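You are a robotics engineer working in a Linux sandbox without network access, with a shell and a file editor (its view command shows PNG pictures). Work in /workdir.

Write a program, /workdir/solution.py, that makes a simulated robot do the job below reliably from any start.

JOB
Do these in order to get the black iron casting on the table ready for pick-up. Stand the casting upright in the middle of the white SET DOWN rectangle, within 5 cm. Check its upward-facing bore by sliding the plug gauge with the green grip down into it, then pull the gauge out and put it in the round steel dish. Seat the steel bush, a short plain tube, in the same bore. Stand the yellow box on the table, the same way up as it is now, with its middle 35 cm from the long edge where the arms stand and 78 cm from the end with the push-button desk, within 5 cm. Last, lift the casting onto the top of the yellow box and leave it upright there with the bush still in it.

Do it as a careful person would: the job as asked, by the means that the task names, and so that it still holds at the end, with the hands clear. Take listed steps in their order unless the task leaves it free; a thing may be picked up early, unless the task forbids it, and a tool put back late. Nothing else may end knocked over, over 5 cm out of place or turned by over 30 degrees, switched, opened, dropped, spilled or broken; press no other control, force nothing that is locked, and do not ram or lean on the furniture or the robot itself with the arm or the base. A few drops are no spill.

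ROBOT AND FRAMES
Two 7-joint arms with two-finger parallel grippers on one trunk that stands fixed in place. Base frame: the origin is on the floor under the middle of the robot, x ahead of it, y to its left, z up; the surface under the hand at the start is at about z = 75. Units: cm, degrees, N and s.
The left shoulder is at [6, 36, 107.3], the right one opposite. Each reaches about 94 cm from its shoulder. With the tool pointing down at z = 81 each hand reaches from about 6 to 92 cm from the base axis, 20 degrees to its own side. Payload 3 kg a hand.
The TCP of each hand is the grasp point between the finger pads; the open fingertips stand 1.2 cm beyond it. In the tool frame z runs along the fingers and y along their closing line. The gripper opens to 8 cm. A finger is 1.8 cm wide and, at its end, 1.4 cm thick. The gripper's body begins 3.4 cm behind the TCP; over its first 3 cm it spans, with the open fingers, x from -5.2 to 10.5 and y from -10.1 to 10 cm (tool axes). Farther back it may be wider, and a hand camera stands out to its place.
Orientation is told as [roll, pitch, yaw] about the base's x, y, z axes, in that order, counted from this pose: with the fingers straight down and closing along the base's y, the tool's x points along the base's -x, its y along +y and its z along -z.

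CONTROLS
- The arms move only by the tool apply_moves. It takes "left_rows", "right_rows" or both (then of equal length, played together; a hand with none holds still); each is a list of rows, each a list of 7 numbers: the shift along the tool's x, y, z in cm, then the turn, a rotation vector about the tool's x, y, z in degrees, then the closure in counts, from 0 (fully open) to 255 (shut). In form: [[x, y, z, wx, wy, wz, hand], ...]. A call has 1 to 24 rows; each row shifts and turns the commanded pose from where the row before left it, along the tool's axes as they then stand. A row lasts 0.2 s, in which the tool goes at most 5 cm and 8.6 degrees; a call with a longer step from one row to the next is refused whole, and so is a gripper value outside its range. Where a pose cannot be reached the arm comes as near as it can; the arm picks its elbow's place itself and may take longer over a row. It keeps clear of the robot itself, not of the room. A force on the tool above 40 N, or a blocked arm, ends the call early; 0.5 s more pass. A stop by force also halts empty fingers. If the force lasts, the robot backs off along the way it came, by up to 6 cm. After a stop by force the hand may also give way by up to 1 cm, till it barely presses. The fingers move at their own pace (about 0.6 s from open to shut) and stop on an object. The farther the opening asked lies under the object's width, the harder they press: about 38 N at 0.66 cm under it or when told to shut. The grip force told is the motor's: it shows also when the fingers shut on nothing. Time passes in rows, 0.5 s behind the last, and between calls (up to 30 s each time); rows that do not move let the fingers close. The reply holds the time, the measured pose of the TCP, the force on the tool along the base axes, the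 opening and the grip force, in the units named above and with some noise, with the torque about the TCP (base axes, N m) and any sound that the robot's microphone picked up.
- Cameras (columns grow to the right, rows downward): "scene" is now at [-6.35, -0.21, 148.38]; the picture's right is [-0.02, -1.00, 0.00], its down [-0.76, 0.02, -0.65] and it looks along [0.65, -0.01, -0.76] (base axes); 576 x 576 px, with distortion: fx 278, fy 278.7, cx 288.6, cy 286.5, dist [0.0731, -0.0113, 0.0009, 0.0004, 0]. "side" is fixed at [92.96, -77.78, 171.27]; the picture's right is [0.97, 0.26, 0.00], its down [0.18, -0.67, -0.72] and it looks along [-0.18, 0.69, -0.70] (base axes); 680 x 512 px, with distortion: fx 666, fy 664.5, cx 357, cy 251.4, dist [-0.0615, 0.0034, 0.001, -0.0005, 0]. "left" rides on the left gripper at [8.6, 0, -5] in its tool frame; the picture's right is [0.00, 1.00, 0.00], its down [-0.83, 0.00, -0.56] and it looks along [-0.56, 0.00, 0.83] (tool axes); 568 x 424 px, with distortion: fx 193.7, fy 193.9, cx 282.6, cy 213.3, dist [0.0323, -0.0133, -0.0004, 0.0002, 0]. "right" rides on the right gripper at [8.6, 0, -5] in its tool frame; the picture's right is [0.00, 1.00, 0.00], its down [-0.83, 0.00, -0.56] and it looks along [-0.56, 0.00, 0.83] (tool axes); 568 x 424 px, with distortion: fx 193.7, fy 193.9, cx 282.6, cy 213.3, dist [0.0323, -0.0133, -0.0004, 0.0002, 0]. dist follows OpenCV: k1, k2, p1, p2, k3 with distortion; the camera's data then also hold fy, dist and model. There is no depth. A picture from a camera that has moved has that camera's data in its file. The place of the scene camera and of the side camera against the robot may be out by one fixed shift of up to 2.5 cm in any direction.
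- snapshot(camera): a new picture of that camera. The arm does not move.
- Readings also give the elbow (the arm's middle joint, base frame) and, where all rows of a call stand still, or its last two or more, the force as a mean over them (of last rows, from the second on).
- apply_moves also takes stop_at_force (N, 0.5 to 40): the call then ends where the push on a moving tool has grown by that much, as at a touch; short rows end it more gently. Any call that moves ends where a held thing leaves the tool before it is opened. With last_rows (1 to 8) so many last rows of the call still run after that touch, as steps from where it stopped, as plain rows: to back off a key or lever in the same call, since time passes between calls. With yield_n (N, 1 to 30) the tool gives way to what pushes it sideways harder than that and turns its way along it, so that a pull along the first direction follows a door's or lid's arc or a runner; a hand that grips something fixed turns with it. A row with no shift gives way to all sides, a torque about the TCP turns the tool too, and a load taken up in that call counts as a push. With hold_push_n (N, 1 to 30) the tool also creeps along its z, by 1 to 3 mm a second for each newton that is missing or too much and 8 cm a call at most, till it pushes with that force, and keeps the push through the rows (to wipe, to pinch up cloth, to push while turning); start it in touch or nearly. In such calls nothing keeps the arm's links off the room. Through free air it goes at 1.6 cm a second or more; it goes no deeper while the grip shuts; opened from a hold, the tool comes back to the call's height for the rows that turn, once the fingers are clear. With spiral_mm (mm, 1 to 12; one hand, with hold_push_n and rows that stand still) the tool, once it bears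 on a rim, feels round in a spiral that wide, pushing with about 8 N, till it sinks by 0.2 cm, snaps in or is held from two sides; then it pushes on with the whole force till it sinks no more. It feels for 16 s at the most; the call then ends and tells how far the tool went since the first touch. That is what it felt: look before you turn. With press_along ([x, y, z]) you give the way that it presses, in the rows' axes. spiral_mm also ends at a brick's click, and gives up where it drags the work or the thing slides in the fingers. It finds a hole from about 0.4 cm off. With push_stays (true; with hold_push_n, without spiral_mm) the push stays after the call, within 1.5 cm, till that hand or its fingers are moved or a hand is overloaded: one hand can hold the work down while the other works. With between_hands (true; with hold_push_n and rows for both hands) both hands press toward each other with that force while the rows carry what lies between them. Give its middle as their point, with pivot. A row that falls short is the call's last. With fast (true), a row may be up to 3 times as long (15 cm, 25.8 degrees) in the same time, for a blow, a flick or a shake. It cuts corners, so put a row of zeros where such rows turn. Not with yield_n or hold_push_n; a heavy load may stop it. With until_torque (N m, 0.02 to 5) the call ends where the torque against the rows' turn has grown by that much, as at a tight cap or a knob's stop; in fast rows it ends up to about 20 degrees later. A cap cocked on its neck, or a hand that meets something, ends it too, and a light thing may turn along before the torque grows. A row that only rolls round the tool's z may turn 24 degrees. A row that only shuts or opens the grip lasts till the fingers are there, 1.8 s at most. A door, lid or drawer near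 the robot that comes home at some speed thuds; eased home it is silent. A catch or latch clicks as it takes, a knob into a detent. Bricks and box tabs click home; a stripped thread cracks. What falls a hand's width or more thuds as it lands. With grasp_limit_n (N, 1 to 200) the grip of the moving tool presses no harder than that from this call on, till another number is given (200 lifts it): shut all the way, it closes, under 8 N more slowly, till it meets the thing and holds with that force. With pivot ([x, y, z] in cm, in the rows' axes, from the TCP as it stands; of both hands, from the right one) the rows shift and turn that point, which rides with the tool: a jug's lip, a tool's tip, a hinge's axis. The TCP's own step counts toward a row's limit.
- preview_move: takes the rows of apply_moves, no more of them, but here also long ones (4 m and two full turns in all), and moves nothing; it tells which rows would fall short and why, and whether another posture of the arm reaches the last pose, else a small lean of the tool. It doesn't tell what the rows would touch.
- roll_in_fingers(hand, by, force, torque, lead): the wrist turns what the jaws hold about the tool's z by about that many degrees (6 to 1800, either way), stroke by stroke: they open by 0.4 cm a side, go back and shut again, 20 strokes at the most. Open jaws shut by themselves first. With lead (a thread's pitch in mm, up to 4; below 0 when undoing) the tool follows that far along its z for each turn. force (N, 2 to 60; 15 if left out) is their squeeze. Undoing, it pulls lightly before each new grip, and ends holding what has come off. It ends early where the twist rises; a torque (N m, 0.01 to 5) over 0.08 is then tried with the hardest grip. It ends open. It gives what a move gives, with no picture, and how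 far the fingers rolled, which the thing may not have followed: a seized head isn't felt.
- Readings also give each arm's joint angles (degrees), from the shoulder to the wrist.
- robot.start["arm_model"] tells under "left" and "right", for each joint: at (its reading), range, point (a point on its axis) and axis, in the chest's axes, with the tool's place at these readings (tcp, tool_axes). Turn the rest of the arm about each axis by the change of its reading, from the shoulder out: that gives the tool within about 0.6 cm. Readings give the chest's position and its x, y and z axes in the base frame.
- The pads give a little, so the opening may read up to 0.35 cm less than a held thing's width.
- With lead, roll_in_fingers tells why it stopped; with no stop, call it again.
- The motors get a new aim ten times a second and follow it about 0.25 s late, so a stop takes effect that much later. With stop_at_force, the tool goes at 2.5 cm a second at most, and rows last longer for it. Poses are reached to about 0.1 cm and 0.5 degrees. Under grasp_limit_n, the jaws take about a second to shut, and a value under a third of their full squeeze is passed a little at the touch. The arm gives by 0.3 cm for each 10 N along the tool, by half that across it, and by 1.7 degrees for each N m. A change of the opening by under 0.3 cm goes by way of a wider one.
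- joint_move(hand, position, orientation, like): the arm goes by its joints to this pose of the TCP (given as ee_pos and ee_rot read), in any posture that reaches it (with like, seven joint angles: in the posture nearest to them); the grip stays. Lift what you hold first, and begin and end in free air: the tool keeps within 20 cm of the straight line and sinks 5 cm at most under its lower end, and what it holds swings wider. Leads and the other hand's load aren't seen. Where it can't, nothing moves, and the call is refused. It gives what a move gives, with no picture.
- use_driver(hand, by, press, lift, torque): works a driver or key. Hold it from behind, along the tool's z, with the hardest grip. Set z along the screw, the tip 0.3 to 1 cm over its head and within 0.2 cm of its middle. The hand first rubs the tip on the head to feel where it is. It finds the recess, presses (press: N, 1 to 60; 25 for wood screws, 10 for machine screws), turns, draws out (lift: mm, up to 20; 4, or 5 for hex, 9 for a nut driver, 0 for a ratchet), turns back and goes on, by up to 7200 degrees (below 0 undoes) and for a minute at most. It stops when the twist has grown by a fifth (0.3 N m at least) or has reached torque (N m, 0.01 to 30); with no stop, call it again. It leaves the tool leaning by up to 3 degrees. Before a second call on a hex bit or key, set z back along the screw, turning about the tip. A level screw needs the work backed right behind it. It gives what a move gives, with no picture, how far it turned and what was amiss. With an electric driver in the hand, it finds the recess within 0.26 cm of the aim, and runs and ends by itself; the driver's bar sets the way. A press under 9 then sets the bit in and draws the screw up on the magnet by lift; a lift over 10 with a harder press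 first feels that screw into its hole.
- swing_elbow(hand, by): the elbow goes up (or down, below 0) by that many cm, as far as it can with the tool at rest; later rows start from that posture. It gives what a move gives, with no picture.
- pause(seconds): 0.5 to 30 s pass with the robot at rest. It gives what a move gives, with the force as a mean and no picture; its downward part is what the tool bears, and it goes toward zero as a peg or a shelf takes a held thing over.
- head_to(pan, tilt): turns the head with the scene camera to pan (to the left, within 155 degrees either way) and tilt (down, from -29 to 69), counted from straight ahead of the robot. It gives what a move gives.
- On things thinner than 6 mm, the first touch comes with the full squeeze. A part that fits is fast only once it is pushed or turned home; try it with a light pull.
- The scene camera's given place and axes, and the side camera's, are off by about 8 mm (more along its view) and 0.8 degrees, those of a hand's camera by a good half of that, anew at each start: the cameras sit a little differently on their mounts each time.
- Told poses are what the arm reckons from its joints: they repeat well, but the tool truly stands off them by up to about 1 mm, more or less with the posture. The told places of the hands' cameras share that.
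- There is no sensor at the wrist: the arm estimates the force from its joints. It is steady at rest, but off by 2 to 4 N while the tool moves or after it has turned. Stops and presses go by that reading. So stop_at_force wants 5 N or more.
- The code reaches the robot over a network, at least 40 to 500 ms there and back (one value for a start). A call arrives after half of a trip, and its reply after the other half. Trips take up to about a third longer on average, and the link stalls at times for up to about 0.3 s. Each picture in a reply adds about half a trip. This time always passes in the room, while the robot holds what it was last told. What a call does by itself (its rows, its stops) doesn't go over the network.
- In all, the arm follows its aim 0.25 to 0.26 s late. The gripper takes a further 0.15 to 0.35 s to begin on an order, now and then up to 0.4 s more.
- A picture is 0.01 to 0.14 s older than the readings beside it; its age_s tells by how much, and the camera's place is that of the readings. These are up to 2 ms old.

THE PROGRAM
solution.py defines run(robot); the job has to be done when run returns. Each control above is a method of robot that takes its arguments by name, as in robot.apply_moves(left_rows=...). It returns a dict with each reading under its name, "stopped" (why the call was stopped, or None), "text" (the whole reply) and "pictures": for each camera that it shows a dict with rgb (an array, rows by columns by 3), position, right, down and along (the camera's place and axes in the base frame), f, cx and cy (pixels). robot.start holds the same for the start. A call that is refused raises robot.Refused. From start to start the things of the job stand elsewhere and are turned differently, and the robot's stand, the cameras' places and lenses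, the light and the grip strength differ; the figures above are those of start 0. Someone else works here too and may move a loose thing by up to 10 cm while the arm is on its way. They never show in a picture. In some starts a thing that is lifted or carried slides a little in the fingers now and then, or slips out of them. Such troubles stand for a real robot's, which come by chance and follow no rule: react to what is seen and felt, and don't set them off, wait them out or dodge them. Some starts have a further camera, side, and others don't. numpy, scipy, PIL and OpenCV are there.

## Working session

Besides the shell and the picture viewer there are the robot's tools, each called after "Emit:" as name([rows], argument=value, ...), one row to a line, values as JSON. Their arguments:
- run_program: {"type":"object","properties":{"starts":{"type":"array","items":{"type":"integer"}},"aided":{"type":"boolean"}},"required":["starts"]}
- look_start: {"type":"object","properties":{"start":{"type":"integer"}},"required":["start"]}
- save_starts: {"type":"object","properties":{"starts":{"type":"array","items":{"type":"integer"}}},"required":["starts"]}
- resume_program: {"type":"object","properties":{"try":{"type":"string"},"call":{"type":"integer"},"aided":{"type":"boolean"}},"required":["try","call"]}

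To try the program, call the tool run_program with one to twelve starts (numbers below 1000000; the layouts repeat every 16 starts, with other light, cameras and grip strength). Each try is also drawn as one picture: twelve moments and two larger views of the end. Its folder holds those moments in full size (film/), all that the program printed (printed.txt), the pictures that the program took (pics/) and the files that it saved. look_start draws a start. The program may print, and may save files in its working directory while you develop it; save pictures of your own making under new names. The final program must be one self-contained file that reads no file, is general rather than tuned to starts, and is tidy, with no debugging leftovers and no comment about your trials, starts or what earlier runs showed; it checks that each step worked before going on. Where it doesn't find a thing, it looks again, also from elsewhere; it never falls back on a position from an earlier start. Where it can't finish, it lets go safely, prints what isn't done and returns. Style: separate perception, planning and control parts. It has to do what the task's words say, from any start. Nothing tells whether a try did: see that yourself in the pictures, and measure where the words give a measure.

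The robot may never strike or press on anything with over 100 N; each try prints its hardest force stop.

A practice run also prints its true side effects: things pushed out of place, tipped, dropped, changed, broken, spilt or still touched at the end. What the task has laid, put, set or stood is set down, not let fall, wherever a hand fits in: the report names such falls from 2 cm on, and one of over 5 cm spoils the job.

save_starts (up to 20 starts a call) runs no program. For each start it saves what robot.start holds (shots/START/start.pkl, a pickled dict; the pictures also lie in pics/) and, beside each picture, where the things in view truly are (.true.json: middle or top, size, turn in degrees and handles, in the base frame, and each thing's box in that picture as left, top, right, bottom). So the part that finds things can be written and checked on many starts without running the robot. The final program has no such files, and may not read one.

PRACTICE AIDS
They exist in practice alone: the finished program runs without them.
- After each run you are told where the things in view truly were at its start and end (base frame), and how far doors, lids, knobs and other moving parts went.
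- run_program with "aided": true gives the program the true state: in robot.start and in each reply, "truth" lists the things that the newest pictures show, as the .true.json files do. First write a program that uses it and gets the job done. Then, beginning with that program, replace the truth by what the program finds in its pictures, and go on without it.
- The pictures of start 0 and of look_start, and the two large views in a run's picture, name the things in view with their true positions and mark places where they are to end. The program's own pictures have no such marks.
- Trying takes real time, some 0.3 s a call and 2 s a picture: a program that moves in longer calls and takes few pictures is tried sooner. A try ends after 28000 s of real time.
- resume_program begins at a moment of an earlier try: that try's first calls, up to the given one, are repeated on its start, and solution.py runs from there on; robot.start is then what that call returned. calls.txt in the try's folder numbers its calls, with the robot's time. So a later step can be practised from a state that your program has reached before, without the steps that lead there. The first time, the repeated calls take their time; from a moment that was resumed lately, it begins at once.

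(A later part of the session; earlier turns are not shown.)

```bash
cd /workdir; cat src/3_control.py src/4_job.py
```

```text
# ======================================================================================================
# Control
# ======================================================================================================

FULL_OPENING = 8.0


class Rig:
    """The robot's arms, hands and cameras, with the poses that the arms were last told."""

    def __init__(self, robot):
        self.robot, self.readings = robot, robot.start
        self.aim = {side: self.measured(side) for side in SIDES}
        self.yaw = {side: self.readings[side + "_ee_rot"][2] for side in SIDES}
        self.closure = dict.fromkeys(SIDES, 0)

    # ---- readings ----

    def measured(self, side):
        turn = Rotation.from_euler("xyz", self.readings[side + "_ee_rot"], degrees=True).as_matrix()
        return np.array(self.readings[side + "_ee_pos"], float), turn @ np.diag([-1.0, 1.0, -1.0])

    def pose(self, side):
        point, axes = self.aim[side]
        yaw = wrap(np.degrees(np.arctan2(-axes[0, 1], axes[1, 1])), self.yaw[side])
        return np.array([*point, yaw, np.degrees(np.arctan2(-axes[2, 0], -axes[2, 2]))])

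    def joints(self, side):
        return np.array(self.readings[side + "_joint angles"], float)

    def opening(self, side):
        return self.readings[side + "_gripper_width"]

    def load(self, sides):
        """The weight that these hands bear."""
        return -sum(self.readings[side + "_wrist_force"][2] for side in sides)

    def holds(self, side, width):
        """Whether the fingers press on something of about this width."""
        return abs(self.opening(side) - width) < 0.45 and self.readings[side + "_finger_force"] > 8

    def picture(self, camera):
        return self.robot.snapshot(camera=camera)["pictures"][camera]

    # ---- motion ----

    def _rows(self, side, poses):
        point, axes = self.aim[side]
        rows = []
        for pose in poses:
            turned = attitude(pose)
            row = [*axes.T @ (pose[:3] - point), *Rotation.from_matrix(axes.T @ turned).as_rotvec(degrees=True)]
            rows.append([float(value) for value in row] + [self.closure[side]])
            point, axes = pose[:3], turned
        return rows

    def play(self, paths, **options):
        """Moves hands through poses, one a row. Returns why they stopped on the way, or None."""
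        for first in range(0, len(next(iter(paths.values()))), 24):
            part = {side: np.asarray(poses)[first:first + 24] for side, poses in paths.items()}
            rows = {side + "_rows": self._rows(side, poses) for side, poses in part.items()}
            self.readings = self.robot.apply_moves(**rows, **options)
            stopped = self.readings["stopped"]
            for side, poses in part.items():
                point, axes = self.measured(side)
                self.aim[side], self.yaw[side] = (poses[-1, :3], attitude(poses[-1])), poses[-1, 3]
                if "hold_push_n" in options or "now the measured one" in self.readings["text"]:
                    self.aim[side] = point, axes
                    self.yaw[side] = poses[np.linalg.norm(attitude(poses) - axes, axis=(1, 2)).argmin(), 3]
                elif stopped:
                    self.aim[side] = point, self.aim[side][1]
                elif np.linalg.norm(point - poses[-1, :3]) > 1.5:
                    stopped = f"the {side} hand fell short"
            if stopped:
                return stopped
        return None

    def _leg(self, starts, goals, step, turn, eased):
        count = max(max(np.linalg.norm(goals[side][:3] - starts[side][:3]) / step,
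                        np.linalg.norm(goals[side][3:] - starts[side][3:]) / turn) for side in goals)
        shares = progress(int(np.ceil(count * (1.55 if eased else 1) + 1e-6)), eased)
        return {side: starts[side] + (goals[side] - starts[side]) * shares[:, None] for side in goals}

    def travel(self, routes, step=4.5, turn=7.5, eased=False):
        """Moves through waypoints in free air."""
        starts, legs = {side: self.pose(side) for side in routes}, []
        for poses in zip(*routes.values()):
            goals = dict(zip(routes, poses))
            if any(np.abs(goals[side] - starts[side]).max() > 0.02 for side in goals):
                legs.append(self._leg(starts, goals, step, turn, eased))
                starts = goals
        if legs:
            self.expect_free(self.play({side: np.vstack([leg[side] for leg in legs]) for side in routes}))

    @staticmethod
    def expect_free(stopped):
        if stopped:
            raise Setback(stopped)

    def shift(self, sides, by, **how):
        self.travel({side: [shifted(self.pose(side), by)] for side in sides}, **how)

    def feel(self, goals, force):
        """Moves slowly and straight to poses. Returns whether a hand met something on the way."""
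        starts = {side: self.pose(side) for side in goals}
        stopped = self.play(self._leg(starts, goals, 0.5, 2.0, False), stop_at_force=force)
        if stopped and "as much as was asked" not in stopped:
            raise Setback(stopped)
        return stopped is not None

    def trim(self, side, pose, reach=0.0):
        """Takes out the level error of the point that hangs this far under the TCP, as the readings tell it."""
        point, axes = self.measured(side)
        down = np.array([0, 0, -reach])
        error = pose[:3] + down - (point + axes @ attitude(pose).T @ down)
        if np.hypot(*error[:2]) > 0.03:
            self.shift([side], (error[0], error[1], 0))

    def set_opening(self, sides, width):
        for side in sides:
            self.closure[side] = int(round(255 * (1 - width / FULL_OPENING)))
        self.expect_free(self.play({side: [self.pose(side)] * 5 for side in sides}))

    def search_hole(self, side, force=8, spiral=5):
        """Presses straight down and feels round till what the hand holds sinks into a hole."""
        pose = self.pose(side)
        down = [float(value) for value in -attitude(pose)[2]]
        stopped = self.play({side: [pose] * 12}, hold_push_n=force, spiral_mm=spiral, press_along=down)
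        if stopped and "left the tool" in stopped:
            raise Setback(stopped)

    def set_posture(self, side, posture):
        """Swings the elbow while the hand stays where it is."""
        if np.abs(self.joints(side) - posture).max() > 6:
            pose = self.pose(side)
            self.readings = self.robot.joint_move(
                hand=side, position=[float(value) for value in pose[:3]],
                orientation=[0.0, float(-pose[4]), float(wrap(pose[3]))], like=[float(q) for q in posture])
            self.expect_free(self.readings["stopped"])

    def in_reach(self, routes):
        """Asks the robot whether both arms can follow these waypoints without meeting each other."""
        counts = [1 + int(max(abs(route[i + 1][3] - route[i][3]) for route in routes.values()) // 120)
                  for i in range(len(routes["left"]) - 1)]
        rows = {side + "_rows": self._rows(side, subdivide(np.array([route]), counts)[0])
                for side, route in routes.items()}
        return "fall short" not in self.robot.preview_move(**rows)["text"]


def progress(count, eased):
    """The shares of a way that are done after each of so many rows."""
    share = np.linspace(0, 1, count + 1)[1:]
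    return share * share * (3 - 2 * share) if eased else share


# ======================================================================================================
# The job
# ======================================================================================================

# Poses for the survey: x and y from the middle of the rectangle, yaw and tilt.
SURVEY = {"left": [(-14, 3, 70, 0), (-14, 0, 0, -10), (-8, -2, -90, 0), (-5, -5, -165, 0)],
          "right": [(-14, -18, -45, 0), (-16, -22, 10, -5), (-10, -20, 90, 0), (-8, -15, 165, 0)]}
HEIGHTS = {"casting": BORE_TOP, "gauge": 8.0, "bush": 5.2, "dish": DISH_RIM, "box": BOX_TOP}
ATTEMPTS = 4


def other(side):
    return SIDES[1 - SIDES.index(side)]


class Job:
    def __init__(self, robot):
        self.rig = Rig(robot)
        self.eyes = Eyes(self.rig)
        self.places = {}
        self.planner = Planner(self.rig, self.places)
        self.box_goal = None
        self.held = None  # the name of the peg in a hand, and that hand

    # ---- looking ----

    def go(self, side, route):
        self.rig.travel({side: route})

    def park(self, *sides):
        for side in sides:
            if np.abs(self.rig.pose(side) - PARKED[side]).max() > 1:
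                route = self.planner.way_to(side, PARKED[side])
                self.go(side, route or self.planner.transit(side, PARKED[side], CRUISE))
            self.rig.set_posture(side, self.planner.arms[side].rest[0])

    def survey(self):
        area = self.places["area"] = self.eyes.rough_area()
        views = {}
        for side in SIDES[::-1]:
            self.park(other(side))
            views[side] = []
            arm = self.planner.arms[side]
            for dx, dy, yaw, tilt in SURVEY[side]:
                out = area[:2] + (dx, dy) - arm.shoulder[:2]
                point = arm.shoulder[:2] + out * min(1, 68 / np.linalg.norm(out))
                route = self.planner.way_to(side, arm.pose([*point, CRUISE], yaw, tilt))
                if route:
                    self.go(side, route)
                    views[side].append(self.eyes.take(side))
            self.places["area"] = self.eyes.calibrate(side, views[side], area)
        self.box_goal = self.eyes.box_goal(views["left"] + views["right"], self.places["area"])
        for name in HEIGHTS:
            place = self.eyes.find(name, views["left"] + views["right"])
            if place is None:
                raise Setback(f"the {name} is not to be seen")
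            self.places[name] = place

    def look(self, name, side, level=TABLE):
        """Looks at a thing from two sides and notes its place."""
        point, views, yaw = raised(self.places[name], HEIGHTS[name])[:3], [], None
        for _ in range(2):
            cost, route = self.planner.viewpoint(side, point, 30 if name == "box" else 24, yaw)
            if np.isfinite(cost):
                self.go(side, route)
                views.append(self.eyes.take(side))
                yaw = route[-1][3]
        place = self.eyes.find(name, views, self.places[name], level)
        if place is None:
            raise Setback(f"the {name} is not where it was")
        self.places[name] = place
        return place

    def glance(self, name, side):
        """Looks at a thing from where the hand is. Notes its place and tells whether it has stayed there."""
        before = self.places[name]
        place = self.eyes.find(name, [self.eyes.take(side)], before, before[2])
        if place is None:
            self.look(name, side, before[2])
            return False
        place[3] = wrap(place[3], before[3])
        self.places[name] = place
        return apart(place, before) < 1.0 and (name not in ("casting", "box") or abs(place[3] - before[3]) < 5)

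    # ---- the casting ----

    def plan_carry(self, spots):
        """Clears the way for the casting if need be, and returns a carry for which the arms stand ready."""
        self.park(*SIDES)
        blockers, carries = self.planner.blockers(spots)
        for count, name in enumerate(blockers):
            self.put_aside(name, self.planner.places_aside(name, carries[0], blockers[count + 1:]))
        if blockers:
            self.park(*SIDES)
            carries = [carry for _, carry in self.planner.casting_carries(spots)]
        for carry in carries[:25]:
            for side in SIDES:
                self.rig.set_posture(side, carry.postures[side])
            if self.rig.in_reach(carry.routes):
                return carry
        raise Setback("the two hands cannot carry the casting there")

    def put_aside(self, name, places):
        for place in places[:6]:
            if name == "box":
                return self.draw_box(place[:2])
            self.places["spot"] = place
            if self.planner.hand_for_peg(name, ["spot"]):
                return self.stand(name, "spot")
        raise Setback(f"the {name} is in the way, and there is no place for it")

    def carry_casting(self, spots):
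        rig = self.rig
        for _ in range(ATTEMPTS):
            carry = self.plan_carry(spots)
            rig.set_opening(SIDES, WALL_OPENING)
            rig.travel({side: route[:5] for side, route in carry.routes.items()})
            seen = {}
            for side in SIDES:
                if self.glance("casting", side):
                    seen[side] = self.places["casting"]
                else:
                    break
            if len(seen) == 2:
                break
            rig.travel({side: [drawn_back(rig.pose(side), 10)] for side in SIDES})
        else:
            raise Setback("the casting does not stay in its place")
        grips = {side: grip_at(seen[side], carry.grips[side]) for side in SIDES}
        start = self.places["casting"] = (seen["left"] + seen["right"]) / 2
        rig.travel({side: [raised(grips[side], HOVER), raised(grips[side], 6.5)] for side in SIDES}, step=2)
        if rig.feel(grips, 9):
            raise Setback("a hand met something on its way down to the casting")
        rig.set_opening(SIDES, 0)
        if not all(rig.holds(side, 1.75) for side in SIDES):
            raise Setback("the fingers missed the casting's walls")
        grips = {side: np.array([*to_local(start, pose[:3]), pose[3] - start[3], pose[4]])
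                 for side, pose in grips.items()}
        self.move_casting(grips, raised(start, 2), 0.6)
        if rig.load(SIDES) < 0.7 * CASTING_WEIGHT:
            raise Setback("the casting did not come up")
        self.move_casting(grips, raised(start, carry.height - start[2]))
        self.move_casting(grips, raised(carry.goal, carry.height - carry.goal[2]))
        self.move_casting(grips, raised(carry.goal, 1.5))
        self.set_casting_down(3.0)
        self.places["casting"] = carry.goal
        self.leave_casting()

    def move_casting(self, grips, goal, step=2.4):
        start, cargo = self.places["casting"], self.planner.cargo()
        way = max(np.linalg.norm(goal[:3] - start[:3]) / step, abs(goal[3] - start[3]) / 6)
        stations = [casting_between(start, goal, share) for share in progress(int(np.ceil(1.5 * way + 0.01)), True)]
        self.rig.expect_free(self.rig.play({side: [grip_at(place, grips[side]) for place in stations]
                                            for side in SIDES}))
        self.places["casting"] = goal
        for name in cargo:
            self.places[name] = raised(goal, BORE_BOTTOM)

    def set_casting_down(self, depth):
        """Lowers both hands till the casting's weight is off them."""
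        rig = self.rig
        rig.feel({side: raised(rig.pose(side), -depth) for side in SIDES}, 8)
        for _ in range(8):
            if rig.load(SIDES) < 8:
                return
            rig.shift(SIDES, (0, 0, -0.25), step=0.2)
        raise Setback("the casting found nothing to stand on")

    def leave_casting(self):
        rig = self.rig
        rig.set_opening(SIDES, WALL_OPENING - 0.6)
        hover = {side: raised(rig.pose(side), HOVER) for side in SIDES}
        rig.travel({side: [hover[side]] for side in SIDES}, step=2, eased=True)
        rig.travel({side: [drawn_back(hover[side], 8)] for side in SIDES})

    def casting_to_area(self):
        middle = self.places["area"][:3]
        toward = self.planner.arms["right"].shoulder - middle
        toward = np.array([*toward[:2], 0]) / np.hypot(*toward[:2])
        self.carry_casting([(middle + off * toward, yaw + flip, off / 2 + abs(yaw - 90) / 100)
                            for off in (0, 2.5) for yaw in (60, 90, 120) for flip in (0, 180)])
        self.park("right")
        if apart(to_base(self.look("casting", "left"), CASTING_MIDDLE), middle) > TOLERANCE - 1:
            raise Setback("the casting stands off the middle of the rectangle")

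    def casting_to_box(self):
        box = self.places["box"]
        along = to_base([0, 0, 0, box[3]], (0, 1, 0))
        along = along * np.sign(along @ (self.planner.arms["left"].shoulder - box[:3]))
        top = to_base(box, BOX_TOP_MIDDLE)
        self.carry_casting([(top + off * along, box[3] + 90 + turn + flip, off / 2 + abs(turn) / 30)
                            for off in (0, 2.5) for turn in (0, -30, 30, -60, 60, 90) for flip in (0, 180)])
        self.park("left")
        self.look("casting", "right", TABLE + BOX_TOP)

    # ---- the gauge and the bush ----

    def take(self, name, homes):
        """Takes a peg by its top, with the hand that can bring it to these homes."""
        rig, peg = self.rig, PEGS[name]
        if self.held and rig.holds(self.held[1], peg.width):
            return self.held[1]
        self.held = None
        self.park(*SIDES)
        for _ in range(ATTEMPTS):
            choice = self.planner.hand_for_peg(name, homes)
            if not choice:
                raise Setback(f"no hand can take the {name} where it has to go")
            side, tilt = choice
            self.park(other(side))
            route = self.planner.take_peg(side, name, tilt)[1]
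            rig.set_opening([side], peg.width + 2.4)
            self.go(side, route[:-1])
            if self.glance(name, side):
                break
        else:
            raise Setback(f"the {name} does not stay in its place")
        grip = np.array([*self.places[name][:2], *route[-1][2:]])
        rig.travel({side: [raised(grip, HOVER), raised(grip, peg.pinch + 1.5)]}, step=3)
        rig.trim(side, raised(grip, peg.pinch + 1.5))
        if rig.feel({side: raised(rig.pose(side), -peg.pinch - 1.5)}, 8):
            raise Setback(f"the hand met something on its way down to the {name}")
        rig.set_opening([side], 0)
        if not rig.holds(side, peg.width):
            raise Setback(f"the fingers missed the {name}")
        self.held = name, side
        rig.shift([side], (0, 0, 12.5), step=3, eased=True)
        return side

    def bring(self, name, side, home):
        """Brings the held peg over its home and returns the pose at which its foot is at the home's foot level."""
        rig = self.rig
        for _ in range(ATTEMPTS):
            tilt = rig.pose(side)[4]
            cost, route = self.planner.bring_peg(side, name, tilt, home)
            if not np.isfinite(cost):
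                raise Setback(f"the hand cannot bring the {name} to the {home}")
            rig.travel({side: route[:-1]}, step=4, eased=True)
            if home == "spot" or self.glance(home, side):
                place = self.places[home]
                return np.array([*raised(place, self.planner.pinch_height(name, tilt))[:3], *route[-1][3:]])
        raise Setback(f"the {home} does not stay in its place")

    def slide_into_bore(self, name, side):
        rig = self.rig
        level = self.bring(name, side, "casting")
        mouth = raised(level, BORE_TOP + 1.0)
        rig.travel({side: [raised(level, 12.5), mouth]}, step=3, eased=True)
        rig.trim(side, mouth, level[2] - TABLE)
        rig.feel({side: raised(rig.pose(side), BORE_BOTTOM - BORE_TOP - 1.6)}, 6)
        if rig.measured(side)[0][2] > level[2] + BORE_BOTTOM + 0.3:
            rig.search_hole(side)
        point = rig.measured(side)[0]
        if point[2] > level[2] + BORE_BOTTOM + 1.2 or apart(point, level) > 1.0:
            raise Setback(f"the {name} did not go down into the bore")

    def let_go(self):
        name, side = self.held
        self.rig.set_opening([side], PEGS[name].width + 0.9)
        self.held = None
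        self.rig.shift([side], (0, 0, 11), step=2.5, eased=True)

    def check_bore(self):
        side = self.take("gauge", ["casting", "dish"])
        self.slide_into_bore("gauge", side)
        self.rig.shift([side], (0, 0, 4.5), step=0.8)
        self.rig.shift([side], (0, 0, 7), step=3, eased=True)

    def stand(self, name, home):
        """Stands a peg in the dish or on a spot of the table."""
        side, seat = self.take(name, [home]), SEATS[home]
        level = self.bring(name, side, home)
        self.rig.travel({side: [raised(level, 12.5), raised(level, seat + 1.6)]}, step=3, eased=True)
        if not self.rig.feel({side: raised(level, seat - 1.2)}, 6):
            raise Setback(f"the {name} found nothing to stand on")
        self.let_go()
        self.places[name] = raised(self.places[home], seat)
        self.look(name, side, TABLE + seat)

    def gauge_to_dish(self):
        self.stand("gauge", "dish")

    def seat_bush(self):
        side = self.take("bush", ["casting"])
        self.slide_into_bore("bush", side)
        self.let_go()
        self.places["bush"] = raised(self.places["casting"], BORE_BOTTOM)
        self.look("bush", side, TABLE + BORE_BOTTOM)

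    # ---- the box ----

    def draw_box(self, goal):
        rig = self.rig
        self.park(*SIDES)
        self.look("box", "right")
        for _ in range(ATTEMPTS):
            side, grip, width, route = self.planner.box_slide(goal)
            self.park(other(side))
            rig.set_opening([side], BOX_OPENING)
            self.go(side, route)
            if self.glance("box", side):
                break
        else:
            raise Setback("the box does not stay in its place")
        pose = grip_at(self.places["box"], grip)
        pose[3] = wrap(pose[3], route[-1][3])
        rig.travel({side: [drawn_back(pose, HOVER), drawn_back(pose, 4.5)]}, step=3)
        if rig.feel({side: pose}, 7):
            raise Setback("the hand met something on its way to the box")
        rig.set_opening([side], 0)
        if not rig.holds(side, width):
            raise Setback("the fingers missed the box")
        rig.travel({side: [shifted(pose, by) for by in box_shifts(self.places["box"], goal)]},
                   step=1.5, eased=True)
        self.places["box"][:2] = goal
        rig.set_opening([side], BOX_OPENING)
        rig.travel({side: [drawn_back(rig.pose(side), HOVER)]}, step=2)
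        self.park("left")
        self.look("box", "right")

    def move_box(self):
        self.draw_box(self.box_goal)
        if apart(self.places["box"], self.box_goal) > TOLERANCE / 2:
            raise Setback("the box stands off its place")

    # ---- the whole ----

    def do(self):
        for step in (self.survey, self.casting_to_area, self.check_bore, self.gauge_to_dish, self.seat_bush,
                     self.move_box, self.casting_to_box):
            step()
        self.park(*SIDES)


def run(robot):
    Job(robot).do()
```

```bash
cd /workdir; cat src/9_debug.py; cat dev/off.py dev/o3.py; cat dev/tl.sh; ls dev; cat dev/geo.py
```

```text
# ---------------- practice only ----------------
import pickle, time, traceback
SHOTS, STEP, ARMS = [], [''], {}
np.set_printoptions(precision=2, suppress=True, linewidth=200)
_log = open('log.txt', 'w')
def log(*a):
    print(*a, file=_log, flush=True)

def _picture(self, camera):
    got = self.robot.snapshot(camera=camera)
    self.truth = got.get('truth')
    SHOTS.append(dict(cam=camera, pic=got['pictures'][camera], truth=self.truth, step=STEP[0], clock=self.readings['clock'], caller=[f.name for f in traceback.extract_stack()[-6:-1]],
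                      pose=self.pose(camera) if camera in SIDES else None, opening=self.opening(camera) if camera in SIDES else None))
    return got['pictures'][camera]
Rig.picture = _picture

_play = Rig.play
def play(self, paths, **o):
    if not ARMS: ARMS.update({h: Arm(h, self.robot.start) for h in SIDES})
    pred = {h: ARMS[h].follow(self.joints(h), np.array([paths[h]]))[0][0, -1] for h in paths}
    s = _play(self, paths, **o); r = self.readings
    for h in paths:
        if not s and np.abs(pred[h] - self.joints(h)).max() > 12: print('  POSTURE t%.0f' % r['clock'], STEP[0], h, np.round(pred[h]).astype(int), np.round(self.joints(h)).astype(int))
    log('   t%.0f' % r['clock'], traceback.extract_stack()[-2].name, *[(h[0], np.round(r[h + '_ee_pos'], 2).tolist(), np.round(self.pose(h)[3:]).tolist(), 'F', np.round(r[h + '_wrist_force']).astype(int).tolist(), 'w', r[h + '_gripper_width'], round(r[h + '_finger_force']), 'q', np.round(r[h + '_joint angles']).astype(int).tolist()) for h in paths], s or '')
    if s and 'as much as was asked' not in s and 'it sank' not in s: print('  STOP t%.0f' % r['clock'], s[:110])
    return s
Rig.play = play

def _wrap(cls, name, show=None, loud=False):
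    f = getattr(cls, name)
    def g(self, *a, **k):
        t = time.process_time()
        if loud: STEP[0] = name; log('STEP', name)
        r = f(self, *a, **k)
        log(name, [x for x in a if isinstance(x, (str, int, float))], '->', show(self, r) if show else r, '(%.1fs)' % (time.process_time() - t))
        return r
    setattr(cls, name, g)
for _n in ('survey', 'casting_to_area', 'check_bore', 'gauge_to_dish', 'seat_bush', 'move_box', 'casting_to_box'): _wrap(Job, _n, loud=True)
_wrap(Eyes, 'find'); _wrap(Rig, 'in_reach'); _wrap(Planner, 'hand_for_peg'); _wrap(Planner, 'box_slide', lambda s, r: r[:3])
_wrap(Planner, 'take_peg', lambda s, r: (round(float(r[0]), 2), r[1][-1])); _wrap(Planner, 'bring_peg', lambda s, r: (round(float(r[0]), 2), r[1][-1]))
_wrap(Planner, 'casting_carries', lambda s, r: (len(r), r and (round(r[0][0], 1), r[0][1].grips, r[0][1].height, r[0][1].goal)))
_wrap(Planner, 'blockers', lambda s, r: r[0]); _wrap(Planner, 'places_aside', lambda s, r: r[:2])

_glance = Job.glance
def glance(self, name, side):
    before = self.places[name].copy(); r = _glance(self, name, side)
    if not r: print('  MOVED', STEP[0], name, before, '->', self.places[name], 't%.0f' % self.rig.readings['clock'])
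    if self.held and self.rig.truth:
        for t in self.rig.truth:
            if t['name'].endswith(self.held[0]):
                d = np.array(t['centre']) - self.rig.measured(self.held[1])[0]; d[2] += self.planner.pinch_height(self.held[0], self.rig.pose(self.held[1])[4]) - PEGS[self.held[0]].length / 2
                log('held', t['name'], d, t['tilt'])
                if np.abs(d).max() > 0.3 or t['tilt'] > 1: print('  SLID', t['name'], d, t['tilt'])
    return r
Job.glance = glance
_put_aside = Job.put_aside
def put_aside(self, name, places):
    print('  aside', name, self.places[name], places[:1]); return _put_aside(self, name, places)
Job.put_aside = put_aside

_run = run
def run(robot):
    try:
        _run(robot)
    except Setback as e:
        print('SETBACK in', STEP[0], e)
    finally:
        pickle.dump(SHOTS, open('shots.pkl', 'wb'))
"""offline harness for the planner"""
import sys, pickle, json, time, importlib.util, os
import numpy as np
np.set_printoptions(precision=2, suppress=True, linewidth=200)
src = ''.join(open('/workdir/src/' + f).read() for f in ('0_shapes.py', '1_truth.py', '2_planning.py', '3_control.py', '4_job.py'))
import types
S = types.ModuleType('S'); sys.modules['S'] = S; exec(compile(src, 'S', 'exec'), S.__dict__)
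class FakeRig:
    def __init__(s, start):
        s.readings = start; s.q = {h: np.array(start[h + '_joint angles'], float) for h in S.SIDES}
        s.p = {h: np.array([*start[h + '_ee_pos'], start[h + '_ee_rot'][2], 0.]) for h in S.SIDES}
        s.arms = {h: S.Arm(h, start) for h in S.SIDES}
    def pose(s, h): return s.p[h].copy()
    def joints(s, h): return s.q[h].copy()
    def opening(s, h): return 8.0
    def go(s, h, route):
        r = np.array([[s.p[h]] + list(route)])
        q, m = s.arms[h].follow(s.q[h], S.subdivide(r, S.steps_for(r) * 2)); s.q[h] = q[0, -1]; s.p[h] = np.array(route[-1], float)
def truth(n):
    T = {}
    for c in ('scene', 'side', 'left', 'right'):
        f = f'/workdir/shots/{n}/pics/000_{c}.true.json'
        if os.path.exists(f):
            j = json.load(open(f)); j = j if isinstance(j, list) else j['things']
            for t in j: T.setdefault(t['name'], t)
    return T
def setup(n):
    st = pickle.load(open(f'/workdir/shots/{n}/start.pkl', 'rb')); rig = FakeRig(st); T = truth(n)
    places = {'area': np.array([*T['fixture table set-down area']['top'], 0.0])}
    E = S.Eyes(rig)
    for name in S.HEIGHTS: places[name] = E.find(name, [list(T.values())])
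    return rig, places, S.Planner(rig, places)
def why(pl, routes, stages, opening, target=None, pinched=True, without=()):
    routes = {h: np.array([r], float) for h, r in routes.items()}
    counts = np.max([S.steps_for(e) for e in routes.values()], 0); stage = np.repeat(stages, counts); leg = np.repeat(np.arange(len(counts)), counts)
    balls = {}; out = []
    for h, arm in pl.arms.items():
        q = pl.rig.joints(h)[None, None]
        if h in routes:
            path = S.subdivide(routes[h], counts); q, st = arm.follow(q[0, 0], path); st = st[0]; st[stage == S.UNCHECKED] = 0
            i = st.argmax(); out.append(f'{h} strain {st[i]:.1f} leg{leg[i]} q{np.round(q[0, i]).astype(int).tolist()}')
            pts = S.in_base(path, np.vstack([S.HAND_POINTS, S.finger_points(opening)]))[0]; c, r = arm.balls(q)
            for name, place in pl.places.items():
                if name in without: continue
                live = stage <= (S.CLOSE if name == target else S.GONE); g = S.gap_to(name, place, pts)
                if pinched and name == target: g[stage == S.CLOSE, len(S.HAND_POINTS):] = 99
                g[~live] = 99; a = (S.gap_to(name, place, c[0, :, :-4]) - r[:-4]); a[~live] = 99
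                if g.min() < 1.2: i, j = np.unravel_index(g.argmin(), g.shape); out.append(f'{h} hand-{name} {g.min():.2f} leg{leg[i]} pt{np.vstack([S.HAND_POINTS, S.finger_points(opening)])[j]}')
                if a.min() < 2: i, j = np.unravel_index(a.argmin(), a.shape); out.append(f'{h} arm-{name} {a.min():.2f} leg{leg[i]} ball{j}')
        balls[h] = arm.balls(q)
    (l, lr), (r, rr) = balls['left'], balls['right']
    b = (np.linalg.norm(l[..., None, :] - r[..., None, :, :], axis=-1) - lr[:, None] - rr)[0]; b[stage == S.UNCHECKED] = 99
    i, j, k = np.unravel_index(b.argmin(), b.shape); out.append(f'between {b.min():.2f} leg{leg[i]} balls {j},{k}')
    return ' | '.join(out)
from off import *
def park(rig):
    for h in S.SIDES: rig.q[h] = rig.arms[h].rest[0]; rig.p[h] = S.PARKED[h]
def spots_for(pl):
    middle = pl.places['area'][:3]; toward = pl.arms["right"].shoulder - middle; toward = np.array([*toward[:2], 0]) / np.hypot(*toward[:2])
    return [(middle + off * toward, yaw + flip, off / 2 + abs(yaw - 90) / 100) for off in (0, 2.5) for yaw in (60, 90, 120) for flip in (0, 180)]
def tell(pl, c):
    for h in S.SIDES: pl.rig.q[h] = c.postures[h]
    return ({h: (v[0], v[4], int(c.postures[h][2])) for h, v in c.grips.items()}, c.height, round(c.goal[3]), why(pl, c.routes, [3, 0, 0, 0, 1] + [2] * 7, S.WALL_OPENING, 'casting'))
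if __name__ == '__main__':
  for n in range(16):
    rig, places, pl = setup(n); park(rig); line = []; t = time.time(); w = ''
    for wo in ((), ('box', 'gauge', 'bush')):
        c = pl.casting_carries(spots_for(pl), wo); line.append(f'{wo}: {len(c)} {c[0][0] if c else np.inf:.1f}')
        if c and not w: w = tell(pl, c[0][1])
    print(n, places['casting'][[0, 1, 3]], ' | '.join(line), f'{time.time() - t:.1f}s'); print('      ', str(w).replace('np.float64', ''))
#!/bin/bash
# tail of a run's log: tl.sh RUN N
tail -n ${2:-8} /workdir/runs/$1/log.txt | sed "s/'//g; s/np.float64//g; s/array//g" | cut -c1-${3:-330}
cloud.npy
e1.py
e10.py
e2.py
e3.py
e4.py
e5.py
e6.py
e7.py
e8.py
e9.py
geo.py
kin.py
m0.npy
m1.py
m2.py
m3.py
m4.py
m5.py
m6.py
mount0.npy
o1.py
o2.py
o3.py
o4.py
off.py
p1.py
p2.py
tl.sh
xlib.py
import numpy as np, cv2, pickle
from scipy.spatial.transform import Rotation as Ro
from scipy.optimize import least_squares
from scipy.ndimage import map_coordinates
np.set_printoptions(precision=2, suppress=True, linewidth=200)
class V:
    def __init__(s, pic, mount=np.zeros(6)):
        s.rgb=pic['rgb']; s.g=cv2.cvtColor(s.rgb,cv2.COLOR_RGB2GRAY).astype(np.float32)
        R=np.array([pic['right'],pic['down'],pic['along']],float).T
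        u,_,vt=np.linalg.svd(R); s.R0=u@vt; s.p0=np.array(pic['position'],float)
        s.f=np.array([pic['f'],pic['fy']]); s.c=np.array([pic['cx'],pic['cy']]); s.d=np.array(pic['dist'],float)
        s.set(mount)
    def set(s,m):
        s.R=s.R0@Ro.from_rotvec(np.radians(m[3:6])).as_matrix(); s.p=s.p0+s.R0@m[:3]
    def proj(s,P):
        q=(np.asarray(P,float)-s.p)@s.R
        z=np.maximum(q[...,2],1e-3); x=q[...,0]/z; y=q[...,1]/z; r=x*x+y*y
        k1,k2,p1,p2,k3=s.d; k=1+r*(k1+r*(k2+r*k3))
        u=np.stack([x*k+2*p1*x*y+p2*(r+2*x*x), y*k+p1*(r+2*y*y)+2*p2*x*y],-1)*s.f+s.c
        u[r>4.2]=-1e4
        return u
    def ray(s,u):
        K=np.array([[s.f[0],0,s.c[0]],[0,s.f[1],s.c[1]],[0,0,1]])
        u=np.asarray(u,float)
        n=cv2.undistortPointsIter(u.reshape(-1,1,2),K,s.d,None,None,(3,30,1e-6)).reshape(u.shape)
        d=np.concatenate([n,np.ones(n.shape[:-1]+(1,))],-1)@s.R.T
        return d/np.linalg.norm(d,axis=-1,keepdims=True)
    def plane(s,u,z):
        d=s.ray(u); return s.p+d*((z-s.p[2])/d[...,2])[...,None]
    def warp(s,o,ex,ey,nx,ny,img=None):
        P=np.asarray(o)+np.arange(nx)[None,:,None]*np.asarray(ex)+np.arange(ny)[:,None,None]*np.asarray(ey)
        u=s.proj(P).astype(np.float32)
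        return cv2.remap(s.rgb if img is None else img,u[...,0],u[...,1],cv2.INTER_CUBIC)
def gam(im,g=0.6): return (255*(np.clip(im,0,255)/255.)**g).astype(np.uint8)
def grid(im,s,x0,y0,dy=-1,col=(0,255,0)):
    im=np.ascontiguousarray(im); h,w=im.shape[:2]
    for k in range(int(w/s)+1):
        cv2.line(im,(int(s*k),0),(int(s*k),6),col,1); cv2.putText(im,str(k+x0),(int(s*k)-5,18),0,0.35,col,1)
        for j in range(int(h/s)+1):
            if s*j<h and s*k<w: im[int(s*j),int(s*k)]=col
    for k in range(int(h/s)+1): cv2.line(im,(0,int(s*k)),(6,int(s*k)),col,1); cv2.putText(im,str(y0+dy*k),(8,int(s*k)+4),0,0.35,col,1)
    return im
from scipy.ndimage import gaussian_filter1d
def sides(x,n=24):
    cx,cy,th,a,b=x[:5]; c,s=np.cos(np.radians(th)),np.sin(np.radians(th)); ex=np.array([c,s,0]); ey=np.array([-s,c,0]); o=np.array([cx,cy,75])
    P=[];N=[];T=[]
    for sg in (-1,1):
        for t in np.linspace(-b+1.5,b-1.5,2*n): P.append(o+sg*a*ex+t*ey); N.append(ex); T.append(ey)
        for t in np.linspace(-a+1.5,a-1.5,n): P.append(o+sg*b*ey+t*ex); N.append(ey); T.append(ex)
    return np.array(P),np.array(N),np.array(T)
def ridge(v,P,N,w):
    t=np.arange(-w-1.2,w+1.21,0.05)
    u=v.proj(P[:,None]+t[None,:,None]*N[:,None]); g=map_coordinates(np.log(v.g+10),[u[...,1],u[...,0]],order=1,cval=np.nan)
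    g=gaussian_filter1d(g,3,axis=1)
    k=18
    r=np.minimum(g[:,k:-k]-g[:,:-2*k],g[:,k:-k]-g[:,2*k:]); r=np.nan_to_num(r,nan=-9)
    i=r.argmax(1); sc=r.max(1)
    out=[];idx=[]
    for j in np.where(sc>0.25)[0]:
        c=i[j]+k; seg=np.exp(g[j,c-k:c+k+1]); base=np.linspace(seg[0],seg[-1],len(seg)); wv=np.maximum(seg-base-0.3*(seg-base).max(),0)
        tc=(wv*t[c-k:c+k+1]).sum()/wv.sum(); out.append(P[j]+tc*N[j]); idx.append(j)
    return np.array(idx,int), v.proj(np.array(out).reshape(-1,3))
def calib(vs,c,verbose=True):
    x=np.array([c[0],c[1],0,10.4,20.5,0,0,0,0,0,0.])
    for w in [1.5,0.8,0.4]:
        obs=[]
        P,N,T=sides(x)
        for v in vs:
            v.set(x[5:]); obs.append(ridge(v,P,N,w))
        def res(x,per=False):
            P,N,T=sides(x); o=[]
            for v,(i,u) in zip(vs,obs):
                v.set(x[5:]); a=v.proj(P[i]); b=v.proj(P[i]+0.1*T[i])-a; b/=np.linalg.norm(b,axis=1,keepdims=True)+1e-9
                o.append((u-a)[:,0]*b[:,1]-(u-a)[:,1]*b[:,0])
            return o if per else np.concatenate(o)
        r=least_squares(res,x,loss='cauchy',f_scale=0.3); x=r.x
    if verbose: print(x,np.median(abs(r.fun)),len(r.fun),[round(float(np.median(abs(o))),2) for o in res(x,True) if len(o)])
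    for v in vs: v.set(x[5:])
    return x
```

View /workdir/start0/pics/000_side.png

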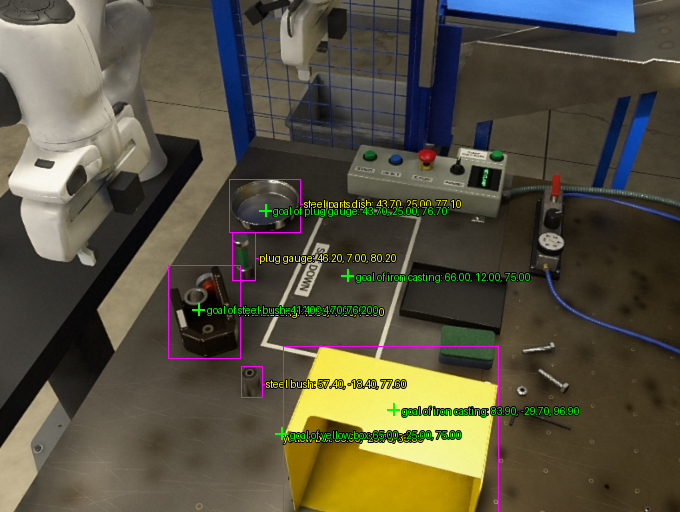

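```bash
cd /workdir; ls runs/018_start4; ls runs | tail -20; cd dev; time python o3.py 2>&1 | cut -c1-420
```

```text
calls.txt
film
film.png
log.txt
pics
printed.txt
shots.pkl
solution.py
009_start0
010_start0
011_start0
012_start2
012_start5
012_start8
013_start15
014_start0
015_start0
016_start5
017_start0
018_start1
018_start2
018_start3
018_start4
018_start5
018_start6
018_start7
018_start8
019_start0
0 [ 41.4  -4.7 -53. ] (): 105 4.5 | ('box', 'gauge', 'bush'): 184 3.2 5.9s
       ({'left': ((-0.3), (14.0), 1), 'right': ((5.0), (28.0), 24)}, (88.5), -90, 'left strain 0.3 leg4 q[26, 17, 16, 138, -9, 12, -4] | right strain 0.0 leg1 q[-20, -35, 23, 149, 30, 66, -98] | right hand-casting 0.71 leg4 pt[ 2.5 -8.  -3.8] | between 0.86 leg7 balls 9,9')
1 [  54.1  -20.4 -111. ] (): 30 15.9 | ('box', 'gauge', 'bush'): 131 4.2 5.4s
       ({'left': ((-0.3), (14.0), 25), 'right': ((5.0), (28.0), 11)}, (78.5), -60, 'left strain 0.2 leg1 q[18, 49, 43, 64, -20, 70, -57] | left hand-box 0.49 leg4 pt[  2.7  10.3 -10. ] | right strain 0.3 leg4 q[6, 19, 10, 143, 88, 19, -139] | right hand-casting 0.71 leg4 pt[ 2.5 -8.  -3.8] | between -2.37 leg5 balls 9,9')
2 [ 55.1 -11.4 166. ] (): 216 3.7 | ('box', 'gauge', 'bush'): 179 3.6 8.0s
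       ({'right': ((-0.3), (20.0), 24), 'left': ((5.0), (22.0), -23)}, (88.5), 90, 'left strain 0.2 leg4 q[52, 36, -11, 120, -38, 7, 67] | left hand-casting 0.55 leg4 pt[-2.5 -8.  -3.8] | right strain 0.0 leg0 q[-42, -38, 24, 142, 15, 74, -66] | between 2.62 leg5 balls 14,9')
3 [ 50.3 -31.2  81. ] (): 0 inf | ('box', 'gauge', 'bush'): 355 3.0 8.1s
       ({'right': ((-0.3), (20.0), 11), 'left': ((5.0), (22.0), 25)}, (78.5), 90, 'left strain 0.0 leg1 q[16, 45, 45, 77, -16, 54, -43] | left hand-casting 0.55 leg4 pt[-2.5 -8.  -3.8] | left hand-bush 1.05 leg8 pt[ 0.9 -1.9  1.2] | left hand-box 0.00 leg6 pt[ 2.5 10.  -3.8] | right strain 0.2 leg3 q[-1, -10, 5, 156, 37, 35, -108] | right hand-gauge 0.85 leg10 pt[ 2.5 10.  -3.8] | between 2.67 leg4 balls 9,9')
4 [ 33.1 -25.6  27. ] (): 0 inf | ('box', 'gauge', 'bush'): 0 inf 1.0s
       
5 [  46.5   10.7 -100. ] (): 0 inf | ('box', 'gauge', 'bush'): 540 2.8 5.0s
       ({'left': ((-0.3), (20.0), 25), 'right': ((5.0), (22.0), 11)}, (78.5), -90, 'left strain 0.0 leg0 q[-18, -34, 25, 140, 15, 72, -46] | right strain 0.5 leg3 q[5, 8, 43, 141, 23, 16, -54] | right hand-casting 0.55 leg4 pt[-2.5 -8.  -3.8] | right hand-gauge 0.00 leg4 pt[ 2.7   6.18 -5.8 ] | between 2.66 leg10 balls 9,14')
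6 [ 42.6  -2.7 -90. ] (): 85 4.9 | ('box', 'gauge', 'bush'): 393 3.9 6.2s
       ({'left': ((-0.3), (42.0), 1), 'right': ((5.0), (28.0), -11)}, (88.5), -90, 'left strain 0.0 leg0 q[11, -31, 1, 140, 1, 71, -34] | right strain 0.6 leg3 q[58, -11, -23, 158, 51, 24, -100] | right hand-casting 0.71 leg4 pt[ 2.5 -8.  -3.8] | between 1.85 leg4 balls 9,9')
7 [ 47.9 -11.3 142. ] (): 120 4.4 | ('box', 'gauge', 'bush'): 200 4.2 7.4s
       ({'right': ((-0.3), (28.0), 24), 'left': ((5.0), (22.0), -23)}, (88.5), 90, 'left strain 0.8 leg3 q[51, 11, -5, 139, -12, 9, 19] | left hand-casting 0.55 leg4 pt[-2.5 -8.  -3.8] | right strain 0.0 leg0 q[-42, -38, 24, 142, 15, 74, -66] | between 2.42 leg8 balls 9,9')
8 [ 46.3 -19.1 -63. ] (): 86 4.3 | ('box', 'gauge', 'bush'): 263 2.8 7.1s
       ({'left': ((-0.3), (26.0), 1), 'right': ((5.0), (28.0), 24)}, (88.5), -60, 'left strain 0.1 leg7 q[9, 15, 26, 125, 17, 19, -43] | right strain 0.0 leg10 q[20, 62, 23, 71, 11, 49, -95] | right hand-casting 0.71 leg4 pt[ 2.5 -8.  -3.8] | between 2.03 leg10 balls 9,9')
9 [ 40.4  -3.5 178. ] (): 42 6.2 | ('box', 'gauge', 'bush'): 127 5.8 6.1s
       ({'right': ((-0.3), (20.0), 24), 'left': ((5.0), (22.0), 25)}, (88.5), 120, 'left strain 1.7 leg8 q[-39, -4, 71, 153, 38, 9, -41] | left hand-casting 0.55 leg4 pt[-2.5 -8.  -3.8] | right strain 0.0 leg0 q[-42, -38, 24, 142, 15, 74, -66] | between 2.11 leg9 balls 9,9')
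10 [ 43.1 -20.1  29. ] (): 0 inf | ('box', 'gauge', 'bush'): 207 7.5 3.7s
       ({'right': ((-0.3), (26.0), 24), 'left': ((5.0), (28.0), 37)}, (78.5), 90, 'left strain 0.2 leg1 q[11, 52, 53, 68, -12, 80, -96] | left hand-casting 0.71 leg4 pt[ 2.5 -8.  -3.8] | left hand-gauge 0.00 leg7 pt[  2.5 -10.   -3.8] | left hand-box 0.00 leg3 pt[ 0.  10.  -3.8] | right strain 2.3 leg4 q[-39, -13, 85, 157, 101, 5, -80] | right hand-gauge 0.17 leg8 pt[0.9 1.9 1.2] | between -0.49 leg4 balls 8,9')
11 [ 49.4  -1.5 -96. ] (): 450 3.3 | ('box', 'gauge', 'bush'): 540 3.0 8.8s
       ({'left': ((-0.3), (20.0), 37), 'right': ((5.0), (22.0), 24)}, (78.5), -60, 'left strain 0.1 leg1 q[-28, 4, 60, 124, 17, 46, -71] | right strain 0.4 leg3 q[-12, 11, 49, 146, 34, 14, -81] | right hand-casting 0.55 leg4 pt[-2.5 -8.  -3.8] | between 2.78 leg11 balls 9,9')
12 [ 43.1 -22.8  73. ] (): 118 5.6 | ('box', 'gauge', 'bush'): 230 5.0 6.1s
       ({'right': ((-0.3), (28.0), 24), 'left': ((5.0), (22.0), 25)}, (88.5), 90, 'left strain 0.0 leg0 q[-18, -34, 25, 140, 15, 72, -46] | left hand-casting 0.55 leg4 pt[-2.5 -8.  -3.8] | right strain 1.9 leg2 q[-10, -41, 21, 169, 54, 51, -101] | between 2.90 leg4 balls 9,9')
13 [ 33.1  -2.1 -75. ] (): 125 6.4 | ('box', 'gauge', 'bush'): 260 5.5 6.4s
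       ({'left': ((-0.3), (42.0), 25), 'right': ((5.0), (28.0), 24)}, (88.5), -90, 'left strain 0.6 leg1 q[13, -36, 25, 160, 57, 37, -74] | right strain 1.1 leg2 q[4, -29, 34, 164, 62, 49, -115] | right hand-casting 0.71 leg4 pt[ 2.5 -8.  -3.8] | between 1.46 leg4 balls 10,9')
14 [39.9 -7.9 96. ] (): 296 4.4 | ('box', 'gauge', 'bush'): 320 4.3 7.6s
       ({'right': ((-0.3), (28.0), 24), 'left': ((5.0), (22.0), 37)}, (78.5), 90, 'left strain 0.7 leg3 q[-18, 11, 62, 143, 18, 15, -58] | left hand-casting 0.55 leg4 pt[-2.5 -8.  -3.8] | right strain 0.6 leg4 q[1, 8, 42, 154, 82, 17, -133] | between 3.66 leg7 balls 9,9')
15 [36.  -2.9 82. ] (): 311 6.7 | ('box', 'gauge', 'bush'): 431 5.8 8.2s
       ({'right': ((-0.3), (14.0), -11), 'left': ((5.0), (28.0), 1)}, (88.5), 90, 'left strain 0.1 leg4 q[48, 22, -3, 137, 85, 23, -133] | left hand-casting 0.71 leg4 pt[ 2.5 -8.  -3.8] | right strain 1.7 leg4 q[44, 9, 15, 156, 47, 5, -70] | between 0.03 leg9 balls 9,13')
real	1m41.919s
user	1m39.196s
sys	0m1.921s
```

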